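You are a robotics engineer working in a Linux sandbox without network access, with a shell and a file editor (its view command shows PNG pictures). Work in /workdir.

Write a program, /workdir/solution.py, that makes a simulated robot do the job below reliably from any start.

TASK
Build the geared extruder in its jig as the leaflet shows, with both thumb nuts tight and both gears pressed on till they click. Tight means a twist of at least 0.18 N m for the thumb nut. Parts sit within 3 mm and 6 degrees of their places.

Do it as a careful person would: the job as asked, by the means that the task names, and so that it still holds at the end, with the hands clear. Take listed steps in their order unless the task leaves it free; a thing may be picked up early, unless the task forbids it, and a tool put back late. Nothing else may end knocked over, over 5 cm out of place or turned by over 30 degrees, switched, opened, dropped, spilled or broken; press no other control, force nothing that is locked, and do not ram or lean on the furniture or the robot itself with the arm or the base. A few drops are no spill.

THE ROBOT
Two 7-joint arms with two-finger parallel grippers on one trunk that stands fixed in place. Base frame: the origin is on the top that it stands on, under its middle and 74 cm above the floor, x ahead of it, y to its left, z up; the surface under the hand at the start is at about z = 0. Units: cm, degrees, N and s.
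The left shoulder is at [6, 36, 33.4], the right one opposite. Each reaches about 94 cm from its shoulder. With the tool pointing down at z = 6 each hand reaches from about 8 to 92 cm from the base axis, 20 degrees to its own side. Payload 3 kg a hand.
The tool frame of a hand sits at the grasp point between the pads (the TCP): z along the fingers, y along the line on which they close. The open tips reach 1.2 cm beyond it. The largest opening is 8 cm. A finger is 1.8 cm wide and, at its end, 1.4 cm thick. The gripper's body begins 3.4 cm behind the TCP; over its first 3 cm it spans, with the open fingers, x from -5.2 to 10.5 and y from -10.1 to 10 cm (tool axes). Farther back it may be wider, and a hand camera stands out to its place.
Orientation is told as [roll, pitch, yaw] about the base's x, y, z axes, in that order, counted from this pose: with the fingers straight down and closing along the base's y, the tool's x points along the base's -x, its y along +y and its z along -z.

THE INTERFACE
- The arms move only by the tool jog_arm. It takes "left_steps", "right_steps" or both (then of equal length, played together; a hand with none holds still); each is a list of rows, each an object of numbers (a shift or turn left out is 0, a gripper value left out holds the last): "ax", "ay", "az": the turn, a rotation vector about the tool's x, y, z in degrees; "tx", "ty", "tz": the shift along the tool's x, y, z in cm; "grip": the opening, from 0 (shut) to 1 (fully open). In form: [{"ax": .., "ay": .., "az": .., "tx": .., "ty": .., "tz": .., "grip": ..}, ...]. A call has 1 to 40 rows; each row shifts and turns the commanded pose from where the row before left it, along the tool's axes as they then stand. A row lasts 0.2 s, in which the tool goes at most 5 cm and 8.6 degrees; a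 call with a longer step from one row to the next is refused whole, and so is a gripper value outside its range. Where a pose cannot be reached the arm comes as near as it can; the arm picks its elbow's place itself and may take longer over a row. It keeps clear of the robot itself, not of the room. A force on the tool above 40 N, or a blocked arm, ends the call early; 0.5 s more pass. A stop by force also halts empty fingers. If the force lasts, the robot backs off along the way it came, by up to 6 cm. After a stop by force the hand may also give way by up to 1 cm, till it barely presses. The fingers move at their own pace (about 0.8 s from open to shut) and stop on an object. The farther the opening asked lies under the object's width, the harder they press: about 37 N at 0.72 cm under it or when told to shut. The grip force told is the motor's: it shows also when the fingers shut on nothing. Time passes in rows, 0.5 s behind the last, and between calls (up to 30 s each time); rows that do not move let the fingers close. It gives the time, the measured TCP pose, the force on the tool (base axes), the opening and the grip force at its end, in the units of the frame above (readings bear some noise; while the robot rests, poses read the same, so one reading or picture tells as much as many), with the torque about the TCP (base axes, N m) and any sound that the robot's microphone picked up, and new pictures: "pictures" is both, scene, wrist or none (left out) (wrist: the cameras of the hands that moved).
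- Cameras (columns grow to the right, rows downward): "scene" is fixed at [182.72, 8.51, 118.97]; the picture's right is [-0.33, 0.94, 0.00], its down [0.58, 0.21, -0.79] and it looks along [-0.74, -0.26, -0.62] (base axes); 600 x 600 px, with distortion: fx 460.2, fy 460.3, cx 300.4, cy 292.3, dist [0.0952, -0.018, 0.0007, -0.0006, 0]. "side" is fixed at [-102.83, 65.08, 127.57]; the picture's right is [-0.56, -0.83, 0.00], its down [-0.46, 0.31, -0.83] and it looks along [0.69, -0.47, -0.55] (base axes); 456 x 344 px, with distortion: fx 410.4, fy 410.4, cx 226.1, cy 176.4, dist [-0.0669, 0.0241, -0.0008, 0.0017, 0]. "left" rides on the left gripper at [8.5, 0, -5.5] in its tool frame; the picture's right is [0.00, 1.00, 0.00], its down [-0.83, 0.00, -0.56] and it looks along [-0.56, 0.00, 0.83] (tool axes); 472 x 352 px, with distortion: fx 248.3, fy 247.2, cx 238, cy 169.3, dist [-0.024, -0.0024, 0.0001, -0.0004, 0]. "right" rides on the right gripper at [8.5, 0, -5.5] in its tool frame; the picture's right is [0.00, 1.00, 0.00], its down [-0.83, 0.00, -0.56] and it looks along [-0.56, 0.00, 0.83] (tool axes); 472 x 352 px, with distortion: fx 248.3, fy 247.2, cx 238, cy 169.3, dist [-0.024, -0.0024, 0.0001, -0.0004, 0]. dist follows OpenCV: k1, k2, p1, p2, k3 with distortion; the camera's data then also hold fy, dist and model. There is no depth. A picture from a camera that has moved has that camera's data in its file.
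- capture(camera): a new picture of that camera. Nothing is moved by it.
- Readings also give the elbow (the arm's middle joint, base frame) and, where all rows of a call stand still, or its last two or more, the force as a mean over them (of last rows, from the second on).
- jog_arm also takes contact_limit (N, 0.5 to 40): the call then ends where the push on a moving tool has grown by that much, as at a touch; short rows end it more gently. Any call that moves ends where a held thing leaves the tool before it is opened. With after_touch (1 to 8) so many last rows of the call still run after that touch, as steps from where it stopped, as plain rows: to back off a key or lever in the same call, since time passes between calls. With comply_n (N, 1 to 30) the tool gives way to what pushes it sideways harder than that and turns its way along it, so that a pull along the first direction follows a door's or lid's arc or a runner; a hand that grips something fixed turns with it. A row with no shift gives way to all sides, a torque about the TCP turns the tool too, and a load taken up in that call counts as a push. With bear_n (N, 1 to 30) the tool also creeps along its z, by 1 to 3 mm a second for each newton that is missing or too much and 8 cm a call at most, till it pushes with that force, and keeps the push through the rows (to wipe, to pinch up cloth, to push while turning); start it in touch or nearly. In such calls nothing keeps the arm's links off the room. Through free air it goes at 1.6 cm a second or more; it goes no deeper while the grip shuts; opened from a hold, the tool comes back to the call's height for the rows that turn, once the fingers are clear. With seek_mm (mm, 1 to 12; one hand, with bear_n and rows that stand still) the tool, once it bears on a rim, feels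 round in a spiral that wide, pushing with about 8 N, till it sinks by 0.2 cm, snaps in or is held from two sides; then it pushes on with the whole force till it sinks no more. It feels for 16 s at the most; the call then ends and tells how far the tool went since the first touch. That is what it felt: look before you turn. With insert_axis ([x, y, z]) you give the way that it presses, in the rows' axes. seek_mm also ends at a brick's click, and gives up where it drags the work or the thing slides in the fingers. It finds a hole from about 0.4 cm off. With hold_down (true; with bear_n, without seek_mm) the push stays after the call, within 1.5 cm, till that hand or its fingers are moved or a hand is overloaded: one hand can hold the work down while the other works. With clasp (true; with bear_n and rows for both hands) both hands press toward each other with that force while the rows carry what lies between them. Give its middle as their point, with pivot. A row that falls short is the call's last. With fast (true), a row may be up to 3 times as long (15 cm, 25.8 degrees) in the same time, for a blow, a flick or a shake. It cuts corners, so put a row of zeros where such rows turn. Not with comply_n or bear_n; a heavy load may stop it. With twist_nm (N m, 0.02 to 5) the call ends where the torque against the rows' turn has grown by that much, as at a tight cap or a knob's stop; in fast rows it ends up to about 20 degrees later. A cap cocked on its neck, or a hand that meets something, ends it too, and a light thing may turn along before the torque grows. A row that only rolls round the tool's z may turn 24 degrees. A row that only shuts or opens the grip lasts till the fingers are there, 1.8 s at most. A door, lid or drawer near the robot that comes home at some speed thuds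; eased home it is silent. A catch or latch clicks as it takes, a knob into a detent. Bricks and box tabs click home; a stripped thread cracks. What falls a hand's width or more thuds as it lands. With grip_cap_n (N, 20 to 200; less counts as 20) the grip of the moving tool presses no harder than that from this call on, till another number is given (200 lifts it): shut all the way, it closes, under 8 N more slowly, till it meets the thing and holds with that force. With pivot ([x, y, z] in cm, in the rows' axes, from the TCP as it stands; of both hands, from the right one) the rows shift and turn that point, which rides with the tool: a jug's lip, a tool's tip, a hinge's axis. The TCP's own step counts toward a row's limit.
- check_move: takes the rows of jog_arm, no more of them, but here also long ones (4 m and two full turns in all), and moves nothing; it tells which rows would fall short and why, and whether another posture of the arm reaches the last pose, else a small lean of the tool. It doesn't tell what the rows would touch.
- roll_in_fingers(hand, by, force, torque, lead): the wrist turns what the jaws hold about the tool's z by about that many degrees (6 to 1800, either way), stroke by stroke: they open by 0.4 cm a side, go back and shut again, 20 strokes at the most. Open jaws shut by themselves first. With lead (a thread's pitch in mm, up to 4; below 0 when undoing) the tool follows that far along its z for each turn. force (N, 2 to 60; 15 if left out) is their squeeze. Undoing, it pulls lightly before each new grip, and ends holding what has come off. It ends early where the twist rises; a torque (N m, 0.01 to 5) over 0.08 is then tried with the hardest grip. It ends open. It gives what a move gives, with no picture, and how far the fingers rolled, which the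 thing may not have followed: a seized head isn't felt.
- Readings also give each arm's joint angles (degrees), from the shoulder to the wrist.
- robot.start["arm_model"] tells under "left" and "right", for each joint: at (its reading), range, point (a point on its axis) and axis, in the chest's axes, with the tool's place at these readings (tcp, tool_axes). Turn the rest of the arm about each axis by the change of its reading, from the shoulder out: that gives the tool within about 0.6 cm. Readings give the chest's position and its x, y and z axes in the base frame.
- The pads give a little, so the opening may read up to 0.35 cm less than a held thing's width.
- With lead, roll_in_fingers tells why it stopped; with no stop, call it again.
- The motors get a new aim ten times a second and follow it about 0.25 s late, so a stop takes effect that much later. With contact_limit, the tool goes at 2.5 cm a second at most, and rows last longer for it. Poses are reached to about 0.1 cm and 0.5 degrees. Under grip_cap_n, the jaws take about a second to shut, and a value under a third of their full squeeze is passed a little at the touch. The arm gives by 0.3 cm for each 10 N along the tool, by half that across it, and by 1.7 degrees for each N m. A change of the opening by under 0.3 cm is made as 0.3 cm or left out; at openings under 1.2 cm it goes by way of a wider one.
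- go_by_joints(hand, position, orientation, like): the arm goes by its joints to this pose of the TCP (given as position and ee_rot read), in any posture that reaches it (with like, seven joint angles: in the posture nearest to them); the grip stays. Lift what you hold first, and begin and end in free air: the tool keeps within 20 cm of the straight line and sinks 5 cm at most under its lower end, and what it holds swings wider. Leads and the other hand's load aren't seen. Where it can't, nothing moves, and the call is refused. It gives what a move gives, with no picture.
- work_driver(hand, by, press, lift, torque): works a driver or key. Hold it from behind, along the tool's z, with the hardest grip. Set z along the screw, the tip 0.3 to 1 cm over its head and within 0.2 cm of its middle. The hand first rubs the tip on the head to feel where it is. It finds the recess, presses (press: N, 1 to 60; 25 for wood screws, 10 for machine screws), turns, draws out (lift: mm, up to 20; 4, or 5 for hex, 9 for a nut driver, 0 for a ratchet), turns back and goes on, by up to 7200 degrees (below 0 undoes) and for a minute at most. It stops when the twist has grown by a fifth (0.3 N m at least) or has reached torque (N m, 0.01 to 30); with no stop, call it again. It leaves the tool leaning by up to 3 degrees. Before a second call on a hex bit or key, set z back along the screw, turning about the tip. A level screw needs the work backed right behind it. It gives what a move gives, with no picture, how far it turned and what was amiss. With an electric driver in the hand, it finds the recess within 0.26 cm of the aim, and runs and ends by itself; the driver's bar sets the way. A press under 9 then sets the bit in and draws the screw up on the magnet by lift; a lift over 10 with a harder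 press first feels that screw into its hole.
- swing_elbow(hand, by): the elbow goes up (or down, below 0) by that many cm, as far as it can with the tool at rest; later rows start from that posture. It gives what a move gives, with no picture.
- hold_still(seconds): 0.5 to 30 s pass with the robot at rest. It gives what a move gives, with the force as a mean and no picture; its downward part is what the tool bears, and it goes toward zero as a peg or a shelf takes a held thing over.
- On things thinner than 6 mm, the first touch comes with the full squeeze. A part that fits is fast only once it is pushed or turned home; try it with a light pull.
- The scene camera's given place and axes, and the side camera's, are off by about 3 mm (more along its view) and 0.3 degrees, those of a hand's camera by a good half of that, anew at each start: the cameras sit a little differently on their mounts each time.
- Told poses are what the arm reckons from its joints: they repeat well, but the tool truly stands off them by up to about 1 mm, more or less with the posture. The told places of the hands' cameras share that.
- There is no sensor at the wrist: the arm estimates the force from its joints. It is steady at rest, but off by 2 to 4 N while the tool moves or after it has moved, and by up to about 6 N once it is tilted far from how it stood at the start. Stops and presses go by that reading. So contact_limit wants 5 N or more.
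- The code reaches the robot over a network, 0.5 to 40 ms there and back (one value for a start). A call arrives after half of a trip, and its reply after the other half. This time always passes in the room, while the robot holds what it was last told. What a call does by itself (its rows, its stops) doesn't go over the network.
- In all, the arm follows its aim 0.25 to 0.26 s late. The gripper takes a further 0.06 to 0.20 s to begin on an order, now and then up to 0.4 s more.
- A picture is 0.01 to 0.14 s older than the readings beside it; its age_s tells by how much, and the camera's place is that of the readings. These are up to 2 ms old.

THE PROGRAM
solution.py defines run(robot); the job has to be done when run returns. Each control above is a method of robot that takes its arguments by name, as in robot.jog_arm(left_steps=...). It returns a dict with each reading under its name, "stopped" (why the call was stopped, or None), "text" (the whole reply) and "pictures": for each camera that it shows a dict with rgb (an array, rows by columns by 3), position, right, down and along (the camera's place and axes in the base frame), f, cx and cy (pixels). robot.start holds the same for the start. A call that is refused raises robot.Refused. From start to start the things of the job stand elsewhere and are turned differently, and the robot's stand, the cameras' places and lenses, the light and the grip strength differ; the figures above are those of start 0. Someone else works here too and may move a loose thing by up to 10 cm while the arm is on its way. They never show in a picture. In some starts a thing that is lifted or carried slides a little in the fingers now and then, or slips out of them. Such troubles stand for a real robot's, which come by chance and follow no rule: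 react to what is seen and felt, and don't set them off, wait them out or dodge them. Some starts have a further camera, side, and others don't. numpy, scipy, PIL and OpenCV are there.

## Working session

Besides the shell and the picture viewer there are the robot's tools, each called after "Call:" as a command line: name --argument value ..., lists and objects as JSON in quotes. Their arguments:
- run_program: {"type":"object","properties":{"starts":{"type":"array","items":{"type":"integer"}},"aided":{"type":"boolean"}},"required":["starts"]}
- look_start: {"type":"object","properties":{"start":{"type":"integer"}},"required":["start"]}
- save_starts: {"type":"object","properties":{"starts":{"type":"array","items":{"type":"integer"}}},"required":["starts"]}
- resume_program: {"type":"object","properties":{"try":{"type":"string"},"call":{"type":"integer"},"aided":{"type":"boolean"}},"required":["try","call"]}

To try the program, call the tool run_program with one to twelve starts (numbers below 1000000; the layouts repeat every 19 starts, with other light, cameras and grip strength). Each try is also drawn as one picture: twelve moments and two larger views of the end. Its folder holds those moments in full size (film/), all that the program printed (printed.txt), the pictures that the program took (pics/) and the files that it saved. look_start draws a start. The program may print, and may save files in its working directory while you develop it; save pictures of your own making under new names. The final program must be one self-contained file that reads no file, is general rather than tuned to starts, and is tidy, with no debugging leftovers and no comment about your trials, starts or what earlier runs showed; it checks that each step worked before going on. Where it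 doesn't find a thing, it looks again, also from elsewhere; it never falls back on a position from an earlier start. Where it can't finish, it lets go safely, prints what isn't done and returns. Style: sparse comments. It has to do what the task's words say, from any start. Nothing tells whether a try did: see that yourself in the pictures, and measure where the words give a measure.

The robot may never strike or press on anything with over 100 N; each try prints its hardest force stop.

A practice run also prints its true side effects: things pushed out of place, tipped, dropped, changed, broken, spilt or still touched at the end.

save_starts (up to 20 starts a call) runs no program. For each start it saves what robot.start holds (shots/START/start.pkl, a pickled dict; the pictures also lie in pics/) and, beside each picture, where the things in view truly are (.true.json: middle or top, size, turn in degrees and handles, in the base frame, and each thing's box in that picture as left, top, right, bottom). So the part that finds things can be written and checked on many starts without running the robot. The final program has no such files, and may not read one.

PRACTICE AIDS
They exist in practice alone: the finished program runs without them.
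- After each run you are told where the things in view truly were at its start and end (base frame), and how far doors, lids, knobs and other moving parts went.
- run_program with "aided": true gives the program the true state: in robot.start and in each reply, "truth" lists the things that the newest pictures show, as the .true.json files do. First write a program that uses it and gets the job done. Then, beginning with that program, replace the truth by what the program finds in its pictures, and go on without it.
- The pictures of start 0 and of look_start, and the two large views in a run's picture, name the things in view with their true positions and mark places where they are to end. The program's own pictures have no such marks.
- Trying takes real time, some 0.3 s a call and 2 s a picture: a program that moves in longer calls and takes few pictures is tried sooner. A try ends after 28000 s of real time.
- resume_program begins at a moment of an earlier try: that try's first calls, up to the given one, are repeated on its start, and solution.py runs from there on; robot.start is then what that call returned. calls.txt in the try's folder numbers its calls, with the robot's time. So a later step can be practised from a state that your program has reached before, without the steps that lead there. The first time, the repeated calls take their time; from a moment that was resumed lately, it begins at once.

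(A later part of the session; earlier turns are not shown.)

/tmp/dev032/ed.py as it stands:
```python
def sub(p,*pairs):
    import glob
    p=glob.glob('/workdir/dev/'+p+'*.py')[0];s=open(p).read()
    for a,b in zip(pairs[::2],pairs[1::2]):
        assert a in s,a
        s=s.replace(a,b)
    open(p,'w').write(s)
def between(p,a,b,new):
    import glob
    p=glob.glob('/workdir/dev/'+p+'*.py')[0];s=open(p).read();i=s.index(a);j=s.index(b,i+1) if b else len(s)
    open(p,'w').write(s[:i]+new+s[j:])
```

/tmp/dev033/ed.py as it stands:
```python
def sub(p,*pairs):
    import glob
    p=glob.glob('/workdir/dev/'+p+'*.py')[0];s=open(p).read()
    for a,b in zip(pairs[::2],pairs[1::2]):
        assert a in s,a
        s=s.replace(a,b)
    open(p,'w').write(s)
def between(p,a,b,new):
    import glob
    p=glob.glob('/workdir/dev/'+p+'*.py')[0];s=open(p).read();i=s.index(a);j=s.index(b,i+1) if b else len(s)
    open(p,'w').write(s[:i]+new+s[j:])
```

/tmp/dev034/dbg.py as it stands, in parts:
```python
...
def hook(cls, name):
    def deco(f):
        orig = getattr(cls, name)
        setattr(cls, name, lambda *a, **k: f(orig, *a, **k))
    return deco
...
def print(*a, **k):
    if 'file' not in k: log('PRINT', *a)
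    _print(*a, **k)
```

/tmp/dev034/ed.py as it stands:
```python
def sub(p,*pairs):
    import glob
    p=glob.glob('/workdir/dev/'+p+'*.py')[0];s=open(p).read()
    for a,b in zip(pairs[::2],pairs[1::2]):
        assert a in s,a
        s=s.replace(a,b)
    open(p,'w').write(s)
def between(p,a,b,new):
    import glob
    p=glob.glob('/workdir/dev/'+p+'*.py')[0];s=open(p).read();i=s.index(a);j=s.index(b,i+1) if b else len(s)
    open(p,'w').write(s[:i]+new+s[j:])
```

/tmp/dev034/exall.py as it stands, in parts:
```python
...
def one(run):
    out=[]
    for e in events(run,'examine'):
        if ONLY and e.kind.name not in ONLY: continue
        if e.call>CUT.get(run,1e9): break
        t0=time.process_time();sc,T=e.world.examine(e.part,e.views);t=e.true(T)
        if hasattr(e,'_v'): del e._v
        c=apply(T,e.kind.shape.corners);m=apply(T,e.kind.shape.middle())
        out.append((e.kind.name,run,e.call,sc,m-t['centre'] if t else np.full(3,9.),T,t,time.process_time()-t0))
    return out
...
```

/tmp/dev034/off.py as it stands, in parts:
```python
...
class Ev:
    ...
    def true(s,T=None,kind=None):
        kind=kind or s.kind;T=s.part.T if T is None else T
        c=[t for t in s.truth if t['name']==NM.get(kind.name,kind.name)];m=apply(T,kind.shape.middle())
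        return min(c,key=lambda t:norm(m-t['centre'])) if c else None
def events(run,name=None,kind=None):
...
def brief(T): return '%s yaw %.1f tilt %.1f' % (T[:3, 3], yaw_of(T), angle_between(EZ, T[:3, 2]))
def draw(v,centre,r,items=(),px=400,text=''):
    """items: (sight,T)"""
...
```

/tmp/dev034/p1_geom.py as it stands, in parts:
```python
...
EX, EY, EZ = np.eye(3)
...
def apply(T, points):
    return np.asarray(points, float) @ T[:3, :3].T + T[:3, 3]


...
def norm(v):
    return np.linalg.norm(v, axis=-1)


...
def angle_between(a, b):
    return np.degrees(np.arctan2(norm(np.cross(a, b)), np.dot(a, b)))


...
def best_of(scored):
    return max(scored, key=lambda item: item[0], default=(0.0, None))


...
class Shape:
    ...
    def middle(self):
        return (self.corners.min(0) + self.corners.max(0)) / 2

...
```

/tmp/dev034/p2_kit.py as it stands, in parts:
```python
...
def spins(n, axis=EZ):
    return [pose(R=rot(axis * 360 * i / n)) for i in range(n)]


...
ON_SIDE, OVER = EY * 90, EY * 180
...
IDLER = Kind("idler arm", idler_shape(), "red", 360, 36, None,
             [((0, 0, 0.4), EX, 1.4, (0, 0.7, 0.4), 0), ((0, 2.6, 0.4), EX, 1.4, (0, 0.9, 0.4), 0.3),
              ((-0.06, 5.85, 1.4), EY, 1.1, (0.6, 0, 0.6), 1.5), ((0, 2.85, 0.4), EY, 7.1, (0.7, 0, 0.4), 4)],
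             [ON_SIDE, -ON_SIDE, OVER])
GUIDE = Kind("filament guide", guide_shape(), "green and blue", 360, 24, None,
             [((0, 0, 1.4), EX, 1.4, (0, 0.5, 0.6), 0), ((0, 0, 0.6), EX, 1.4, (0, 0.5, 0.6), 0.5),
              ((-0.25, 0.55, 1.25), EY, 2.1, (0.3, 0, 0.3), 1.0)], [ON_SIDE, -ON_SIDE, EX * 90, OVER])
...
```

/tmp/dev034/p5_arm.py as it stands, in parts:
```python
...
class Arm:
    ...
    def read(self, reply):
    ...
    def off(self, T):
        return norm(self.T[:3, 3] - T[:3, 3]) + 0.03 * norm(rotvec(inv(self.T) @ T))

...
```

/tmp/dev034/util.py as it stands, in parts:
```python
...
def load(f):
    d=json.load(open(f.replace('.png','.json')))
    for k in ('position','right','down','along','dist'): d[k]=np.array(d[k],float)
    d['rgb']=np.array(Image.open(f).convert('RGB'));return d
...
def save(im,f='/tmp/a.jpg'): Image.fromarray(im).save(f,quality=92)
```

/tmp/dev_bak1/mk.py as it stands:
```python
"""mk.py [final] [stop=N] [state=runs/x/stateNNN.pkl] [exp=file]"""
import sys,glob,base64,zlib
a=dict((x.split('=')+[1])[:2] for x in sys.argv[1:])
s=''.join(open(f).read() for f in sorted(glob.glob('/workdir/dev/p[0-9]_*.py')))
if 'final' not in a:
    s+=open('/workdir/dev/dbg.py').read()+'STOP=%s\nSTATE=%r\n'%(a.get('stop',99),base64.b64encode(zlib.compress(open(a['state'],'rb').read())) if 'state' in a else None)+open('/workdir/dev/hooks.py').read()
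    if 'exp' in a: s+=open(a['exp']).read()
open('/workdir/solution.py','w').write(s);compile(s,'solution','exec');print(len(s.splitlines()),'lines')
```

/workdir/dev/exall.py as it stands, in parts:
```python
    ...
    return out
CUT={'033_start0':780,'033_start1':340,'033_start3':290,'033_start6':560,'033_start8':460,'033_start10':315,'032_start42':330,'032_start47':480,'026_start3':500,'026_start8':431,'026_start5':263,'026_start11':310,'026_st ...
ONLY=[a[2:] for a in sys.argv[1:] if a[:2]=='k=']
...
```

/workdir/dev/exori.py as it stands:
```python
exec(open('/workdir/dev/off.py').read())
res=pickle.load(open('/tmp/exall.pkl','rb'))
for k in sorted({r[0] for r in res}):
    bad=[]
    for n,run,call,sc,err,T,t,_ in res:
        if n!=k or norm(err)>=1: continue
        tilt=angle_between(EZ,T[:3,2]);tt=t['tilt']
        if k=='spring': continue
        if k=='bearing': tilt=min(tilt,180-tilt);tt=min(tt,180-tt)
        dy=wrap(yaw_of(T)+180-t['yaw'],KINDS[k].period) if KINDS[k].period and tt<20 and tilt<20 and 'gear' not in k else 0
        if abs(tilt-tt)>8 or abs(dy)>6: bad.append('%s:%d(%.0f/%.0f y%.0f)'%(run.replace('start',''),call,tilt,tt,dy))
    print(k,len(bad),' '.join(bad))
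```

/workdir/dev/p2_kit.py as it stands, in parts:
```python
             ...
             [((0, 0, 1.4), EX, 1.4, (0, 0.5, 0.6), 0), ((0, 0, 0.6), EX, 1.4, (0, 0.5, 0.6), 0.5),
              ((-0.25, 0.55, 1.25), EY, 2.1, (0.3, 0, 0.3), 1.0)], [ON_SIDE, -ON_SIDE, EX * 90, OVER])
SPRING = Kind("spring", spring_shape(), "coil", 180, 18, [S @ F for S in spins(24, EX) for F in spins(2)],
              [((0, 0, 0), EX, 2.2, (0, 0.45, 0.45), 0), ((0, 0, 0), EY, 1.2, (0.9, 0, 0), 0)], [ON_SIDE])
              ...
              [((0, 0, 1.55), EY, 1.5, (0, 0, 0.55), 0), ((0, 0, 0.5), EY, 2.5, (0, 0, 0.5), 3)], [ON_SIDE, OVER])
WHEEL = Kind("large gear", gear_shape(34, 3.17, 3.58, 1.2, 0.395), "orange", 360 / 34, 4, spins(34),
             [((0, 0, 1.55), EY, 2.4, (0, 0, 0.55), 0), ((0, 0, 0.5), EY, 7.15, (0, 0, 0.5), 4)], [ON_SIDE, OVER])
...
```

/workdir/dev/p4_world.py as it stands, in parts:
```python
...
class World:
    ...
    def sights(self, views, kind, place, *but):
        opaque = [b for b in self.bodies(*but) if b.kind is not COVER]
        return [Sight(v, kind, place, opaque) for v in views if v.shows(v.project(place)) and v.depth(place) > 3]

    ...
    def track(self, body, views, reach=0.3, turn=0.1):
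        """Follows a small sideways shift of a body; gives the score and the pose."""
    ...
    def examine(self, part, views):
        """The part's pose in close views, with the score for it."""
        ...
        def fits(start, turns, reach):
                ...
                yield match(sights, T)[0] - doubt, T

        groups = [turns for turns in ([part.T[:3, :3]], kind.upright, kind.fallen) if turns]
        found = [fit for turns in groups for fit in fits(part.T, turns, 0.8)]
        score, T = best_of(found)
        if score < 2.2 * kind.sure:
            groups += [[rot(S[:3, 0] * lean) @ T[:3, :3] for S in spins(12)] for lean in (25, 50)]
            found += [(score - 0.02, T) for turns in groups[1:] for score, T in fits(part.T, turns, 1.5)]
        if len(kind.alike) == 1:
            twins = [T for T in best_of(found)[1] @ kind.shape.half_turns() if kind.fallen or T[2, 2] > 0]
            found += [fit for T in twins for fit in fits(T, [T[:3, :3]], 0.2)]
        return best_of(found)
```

View /tmp/a.jpg

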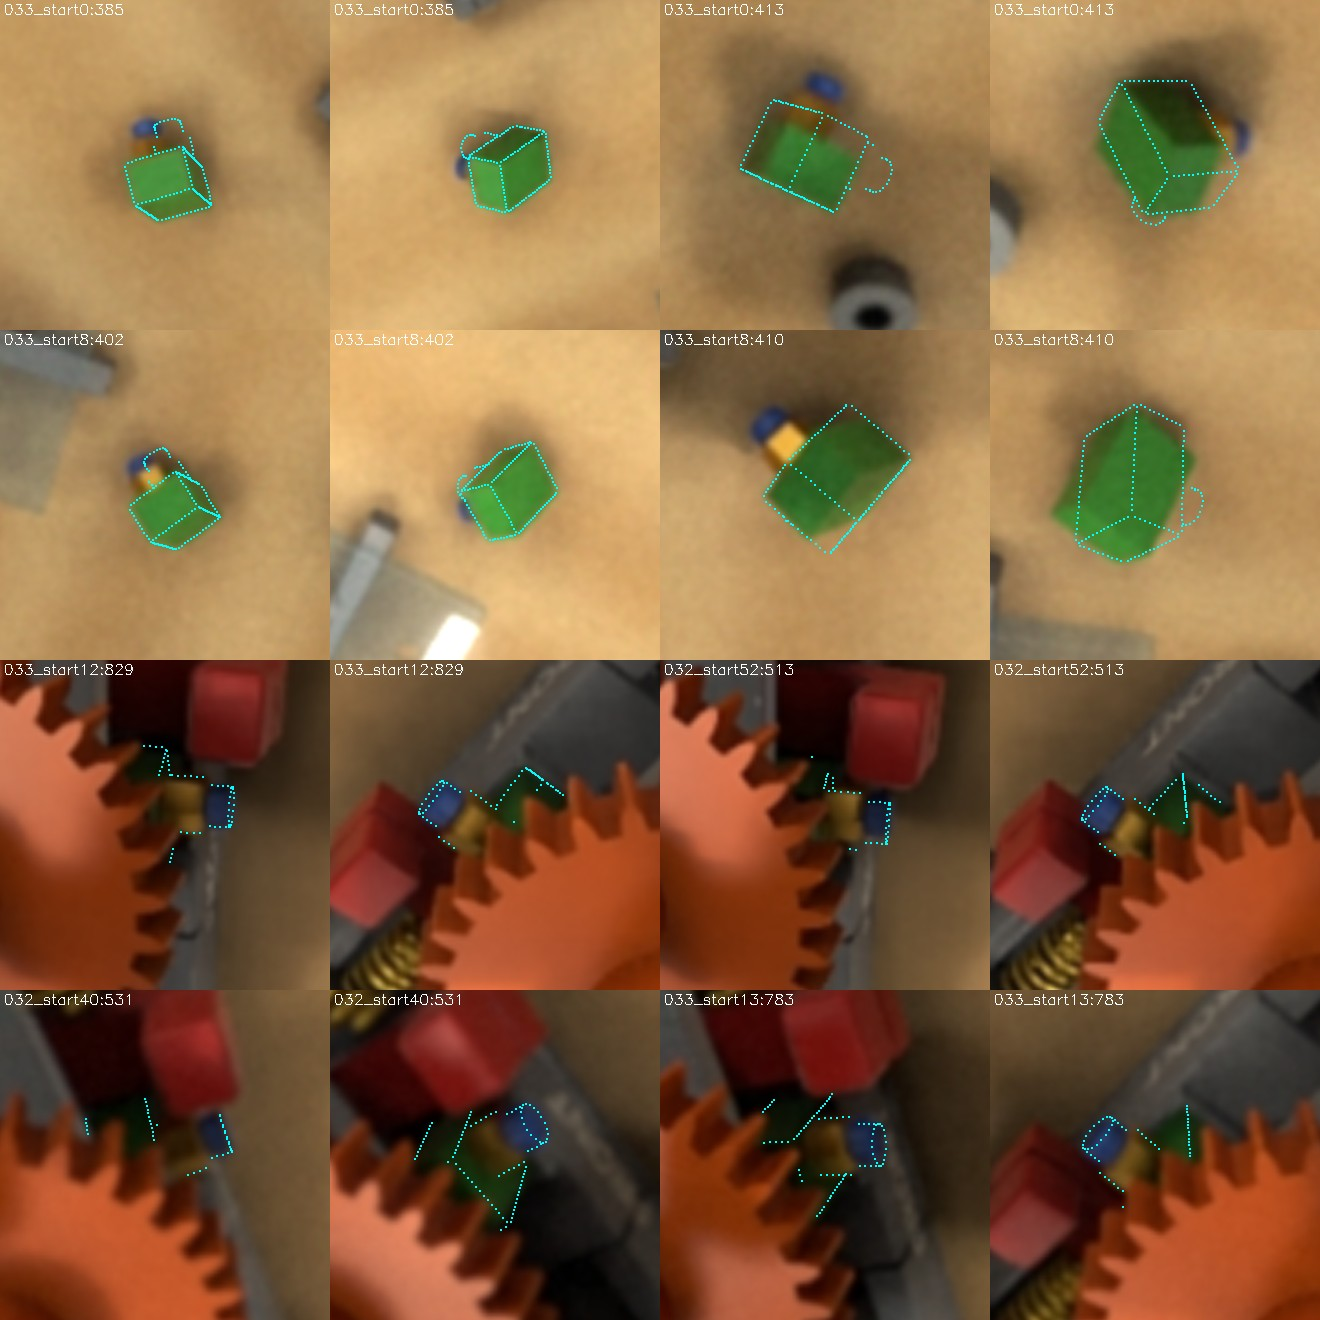

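```bash
cd /workdir; cat > /tmp/e.py <<'EOF'
exec(open('dev/ed.py').read())
sub('p2','''              ((-0.25, 0.55, 1.25), EY, 2.1, (0.3, 0, 0.3), 1.0)], [ON_SIDE, -ON_SIDE, EX * 90, OVER])''',
'''              ((-0.25, 0.55, 1.25), EY, 2.1, (0.3, 0, 0.3), 1.0)],
             [ON_SIDE, -ON_SIDE, EX * 90, OVER, EX * -36, EX * -157])''')
EOF
python3 /tmp/e.py; cat > /tmp/t.py <<'EOF'
exec(open('/workdir/dev/off.py').read())
res=pickle.load(open('/tmp/exall.pkl','rb'))
for run,call in (('033_start0',385),('033_start0',413),('033_start8',402),('033_start8',410)):
    e=[e for e in events(run,'examine') if e.call==call][0]
    sc,T=e.world.examine(e.part,e.views);print(run,call,'%.2f'%sc,brief(T),apply(T,GUIDE.shape.middle())-e.true()['centre'])
for run in sorted({r[1] for r in res}):
  for e in events(run,'examine',GUIDE):
    r=[r for r in res if r[1]==run and r[2]==e.call]
    if e.part.seat is None or not r or not r[0][6]: continue
    r=r[0];e.part.T=e.world.frame.T@e.part.seat
    sc,T=e.world.track(e.part,e.views,0.2,1.0)
    print(run.replace('start',''),e.call,'G' if 'large gear' in e.state['built'] else '','%.2f/%.2f'%(r[3],sc),'%.0f/%d'%(angle_between(EZ,r[5][:3,2]),r[6]['tilt']),end=' | ')
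EOF
python3 /tmp/t.py
```

```text
033_start0 385 0.70 [39.1  -1.7   1.12] yaw 65.6 tilt 36.0 [0.09 0.01 0.12]
033_start0 413 0.67 [62.77 -6.42  1.05] yaw 99.4 tilt 36.0 [0.08 0.12 0.05]
033_start8 402 0.44 [54.88 -3.01  1.99] yaw 157.7 tilt 107.8 [ 0.38  0.35 -0.3 ]
033_start8 410 0.72 [54.82 -3.25  1.09] yaw 145.3 tilt 36.0 [0.05 0.03 0.09]
032_38 457  0.53/0.52 0/0 | 032_38 553 G 0.44/0.44 0/0 | 032_38 564 G 0.45/0.45 5/0 | 032_40 453  0.59/0.56 0/0 | 032_40 531 G 0.39/0.37 9/0 | 032_45 471  0.53/0.50 0/0 | 032_45 570 G 0.51/0.48 4/0 | 032_46 447  0.60/0.61 0/0 | 032_46 525 G 0.42/0.41 0/0 | 032_46 536 G 0.42/0.38 0/0 | 032_47 453  0.48/0.20 26/26 | 032_47 464  0.62/0.25 26/26 | 032_47 475  0.52/0.20 27/27 | 032_48 487  0.52/0.22 27/26 | 032_48 498  0.55/0.22 27/26 | 032_48 509  0.54/0.22 27/27 | 032_48 520  0.53/0.22 27/26 | 032_48 531  0.53/0.21 27/27 | 032_48 542  0.52/0.21 27/26 | 032_48 553  0.51/0.33 13/13 | 032_48 564  0.51/0.45 0/0 | 032_48 642 G 0.43/0.43 0/0 | 032_48 653 G 0.45/0.45 0/0 | 032_49 441  0.66/0.63 0/0 | 032_49 517 G 0.50/0.48 0/0 | 032_51 468  0.49/0.50 0/0 | 032_51 561 G 0.43/0.39 0/0 | 032_52 426  0.64/0.64 0/0 | 032_52 513 G 0.44/0.43 11/0 | 032_52 524 G 0.45/0.42 0/0 | 032_53 483  0.51/0.52 0/0 | 032_53 560 G 0.56/0.55 9/0 | 032_61 436  0.61/0.60 0/0 | 032_61 513 G 0.56/0.52 6/0 | 033_0 658  0.48/0.47 0/0 | 033_0 778 G 0.36/0.37 160/0 | 033_12 699  0.60/0.29 27/27 | 033_12 710  0.52/0.52 0/0 | 033_12 829 G 0.44/0.44 66/0 | 033_12 840 G 0.45/0.47 0/0 | 033_12 851 G 0.49/0.49 0/0 | 033_13 586  0.55/0.24 31/31 | 033_13 597  0.51/0.18 27/26 | 033_13 608  0.59/0.25 26/26 | 033_13 619  0.54/0.55 0/0 | 033_13 783 G 0.42/0.43 0/0 | 033_17 643  0.52/0.21 26/27 | 033_17 654  0.54/0.22 21/27 | 033_17 665  0.53/0.23 28/27 | 033_17 676  0.52/0.22 28/27 |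 033_17 687  0.54/0.22 28/27 | 033_17 698  0.53/0.31 12/12 | 033_17 709  0.54/0.34 12/12 | 033_17 720  0.50/0.50 0/0 | 033_17 814 G 0.45/0.45 0/0 | 033_2 670  0.60/0.61 0/0 | 033_2 775 G 0.51/0.48 0/0 | 033_5 649  0.50/0.48 0/0 | 033_5 770 G 0.53/0.53 0/0 | 033_6 527  0.57/0.26 28/30 | 033_6 538  0.64/0.20 29/30 | 033_6 549  0.65/0.19 29/30 | 033_6 560  0.61/0.21 29/30 | 033_61 629  0.60/0.59 0/0 | 033_61 723 G 0.54/0.54 0/0 | 
```

```bash
cd /workdir; cat > /tmp/e.py <<'EOF'
exec(open('dev/ed.py').read())
sub('p4','''        if len(kind.alike) == 1:
''','''            T = best_of(found)[1]
            for rest in kind.rests[1:]:
                found += [(score - 0.02, T) for score, T in fits(T, [S[:3, :3] @ rest for S in spins(24)], 0.8)]
        if part.seat is not None:
            score, T = self.track(part, views, 0.2, 1.0)
            found.append((score + 0.06, T))
        if len(kind.alike) == 1:
''')
EOF
python3 /tmp/e.py; tail -22 dev/p4_world.py; sed -i 's/        t0=time.process_time();sc,T=e.world.examine/        for p,p.worked in zip(e.world.parts,e.state["worked"]): pass\n        t0=time.process_time();sc,T=e.world.examine/' dev/exall.py; (timeout 3000 python3 dev/exall.py 033 032 "k=cover plate" "k=filament guide" "k=idler arm" > /tmp/ex.txt 2>&1; python3 dev/exori.py >> /tmp/ex.txt 2>&1) & sleep 560; cat /tmp/ex.txt
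```

```text
            lying = refine(sights, lying, spread=(1, 1, 0.001, 0.01, 0.01, 10))
            for T, doubt in ((flat, 0), (lying, 0.01), (free, 0.02 + (norm(rotvec(flat @ inv(free))[:2]) < 4))):
                doubt += (0.25 if part.worked else 0.08 if kind is NUT else 0.01) * (kind.tilt(T, part.T) > 135)
                doubt += 0.3 * min(abs(relief.to_rest(apply(T, kind.shape.wire))), 0.4)
                yield match(sights, T)[0] - doubt, T

        groups = [turns for turns in ([part.T[:3, :3]], kind.upright, kind.fallen) if turns]
        found = [fit for turns in groups for fit in fits(part.T, turns, 0.8)]
        score, T = best_of(found)
        if score < 2.2 * kind.sure:
            groups += [[rot(S[:3, 0] * lean) @ T[:3, :3] for S in spins(12)] for lean in (25, 50)]
            found += [(score - 0.02, T) for turns in groups[1:] for score, T in fits(part.T, turns, 1.5)]
            T = best_of(found)[1]
            for rest in kind.rests[1:]:
                found += [(score - 0.02, T) for score, T in fits(T, [S[:3, :3] @ rest for S in spins(24)], 0.8)]
        if part.seat is not None:
            score, T = self.track(part, views, 0.2, 1.0)
            found.append((score + 0.06, T))
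        if len(kind.alike) == 1:
            twins = [T for T in best_of(found)[1] @ kind.shape.half_turns() if kind.fallen or T[2, 2] > 0]
            found += [fit for T in twins for fit in fits(T, [T[:3, :3]], 0.2)]
        return best_of(found)
```

```bash
cd /workdir; head -5 runs/034_start103/calls.txt | cut -c1-250; for s in 103 104; do grep -n -i -B6 -A2 "40 N\|force stop\|overload\|exceed" runs/034_start$s/calls.txt | cut -c1-220 | head -30; done; cat /tmp/ex.txt
```

```text
1 1.1 s jog_arm
2 1.9 s jog_arm
3 4.6 s jog_arm
4 7.5 s jog_arm
5 8.2 s jog_arm
```

```bash
cd /workdir; for i in $(seq 56); do grep -q "^idler arm [0-9]* *\(0\|$\)" /tmp/ex.txt && break; sleep 10; done; cat /tmp/ex.txt; ps aux | grep exall | head -3
```

```text
cover plate 46 rms [0.05 0.05 0.06] sc 0.31..0.54 t 2.1 worst  | absent [0.19 0.1  0.31 0.26]
filament guide 127 rms [0.06 0.06 0.06] sc 0.43..0.78 t 10.2 worst 032_48:284(0.20) | absent [0.13 0.2  0.06 0.04]
idler arm 109 rms [0.06 0.05 0.05] sc 0.61..0.82 t 3.8 worst 033_12:183(0.43) 033_61:244(0.18) | absent [0.18 0.13 0.11 0.12 0.17]
cover plate 0 
filament guide 0 
idler arm 1 033_12:183(165/3 y0)
agent    10507  0.0  0.0   4320  2640 ?        S    11:00   0:00 grep exall
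```

```bash
cd /workdir; cat > /tmp/t.py <<'EOF'
exec(open('/workdir/dev/off.py').read())
from PIL import Image
res=pickle.load(open('/tmp/exall.pkl','rb'))
ims=[]
for r in [r for r in res if (r[1],r[2])==('033_start12',183) or r[0]=='cover plate' and .25<r[3]<.34][:4]:
    run,call=r[1:3]
    e=[e for e in events(run,'examine') if e.call==call][0]
    T=r[5];print(run,call,'%.2f'%r[3],r[4],brief(T),r[6])
    for v in e.views:
        sg=e.world.sights([v],e.kind,e.part.middle(),e.part)[0]
        ims.append(draw(v,apply(T,e.kind.shape.middle()),70 if e.kind is IDLER else 140,[(sg,T)],330,'%s:%d'%(run,call)))
ims+=[ims[0]*0]*(-len(ims)%4)
Image.fromarray(np.concatenate([np.concatenate(ims[i:i+4],1) for i in range(0,len(ims),4)])).save('/tmp/a.jpg',quality=90)
EOF
python3 /tmp/t.py
```

```text
033_start12 183 0.61 [ 0.08  0.08 -0.43] [62.05  8.81  3.1 ] yaw 60.5 tilt 165.3 {'name': 'idler arm', 'centre': [59.2, 9.1, 2.4], 'size': [1.4, 7.1, 2.0], 'yaw': 87.0, 'tilt': 3, 'foot_top_z': [1.2, 3.5]}
033_start5 407 0.31 [-0.12 -0.04  0.13] [59.68 -7.04  1.43] yaw 179.8 tilt 0.0 {'name': 'cover plate', 'centre': [59.8, -7.0, 1.6], 'size': [15.6, 4.4, 0.6], 'yaw': -1.0, 'tilt': 4, 'foot_top_z': [0.8, 2.4]}
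032_start53 264 0.31 [0.25 2.13 5.49] [48.15 -4.83  7.4 ] yaw -78.8 tilt 52.0 {'name': 'cover plate', 'centre': [47.9, -7.2, 2.1], 'size': [15.6, 4.4, 0.6], 'yaw': -180.0, 'tilt': 0, 'foot_top_z': [1.8, 2.4]}
032_start53 273 0.26 [0.18 1.7  5.44] [48.08 -5.26  7.37] yaw 102.4 tilt 54.7 {'name': 'cover plate', 'centre': [47.9, -7.2, 2.1], 'size': [15.6, 4.4, 0.6], 'yaw': -180.0, 'tilt': 0, 'foot_top_z': [1.8, 2.4]}
```

View /tmp/a.jpg

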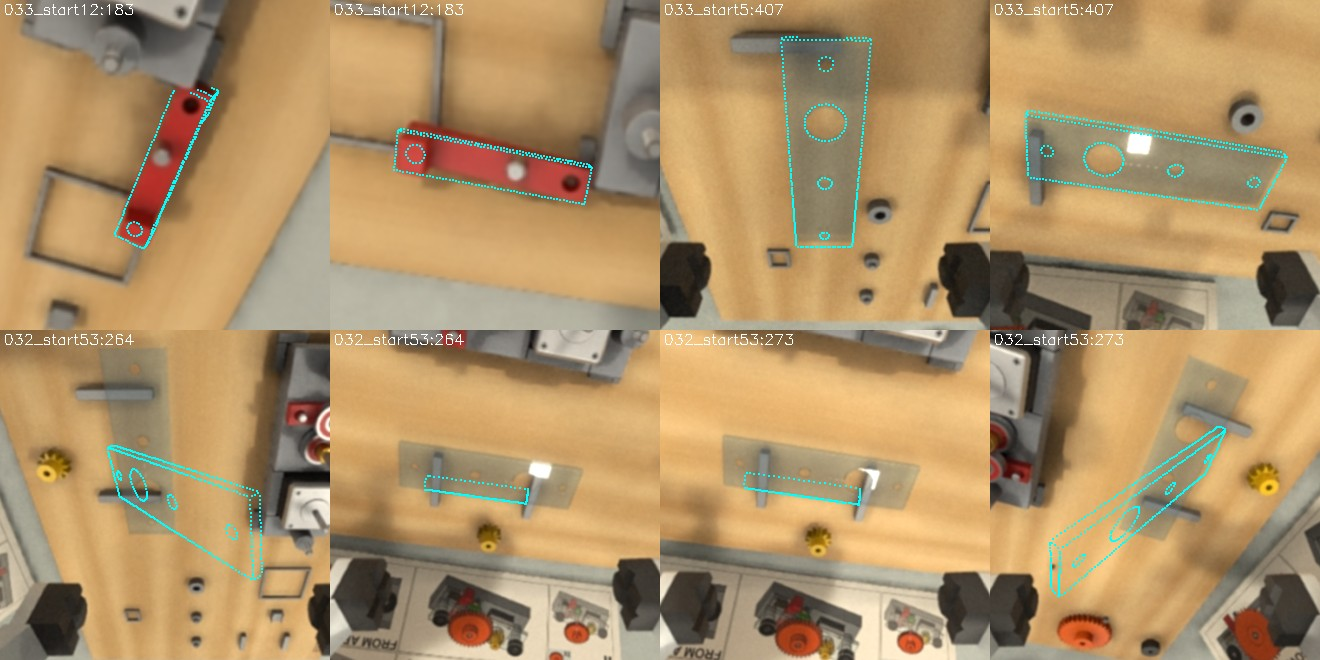

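```bash
cd /workdir; python3 - <<'EOF'
import json
P=[json.load(open('/workdir/runs/034_start%d/pics/000_left.json'%s))['position'] for s in (103,104)]
s=open('dev/stress.txt').read().split("@hook(Arm, 'jog')")[0].replace('P_DROP = 0.6','P_DROP = 0.45')
s+='''@hook(Builder, '__init__')
def _(orig, b, robot):
    global P_DROP
    if norm(np.array(%r) - robot.start['pictures']['left']['position']).min() < 0.05: P_DROP = 0
    orig(b, robot)
'''%P
open('dev/stress2.txt','w').write(s);print(P)
EOF
python3 dev/mk.py limit=6000 exp=dev/stress2.txt; rm -rf /tmp/dev035; cp -r dev /tmp/dev035
```

```text
[[51.84, 28.47, 36.72], [51.51, 20.0, 30.83]]
2025 lines
loads; undefined: set()
```

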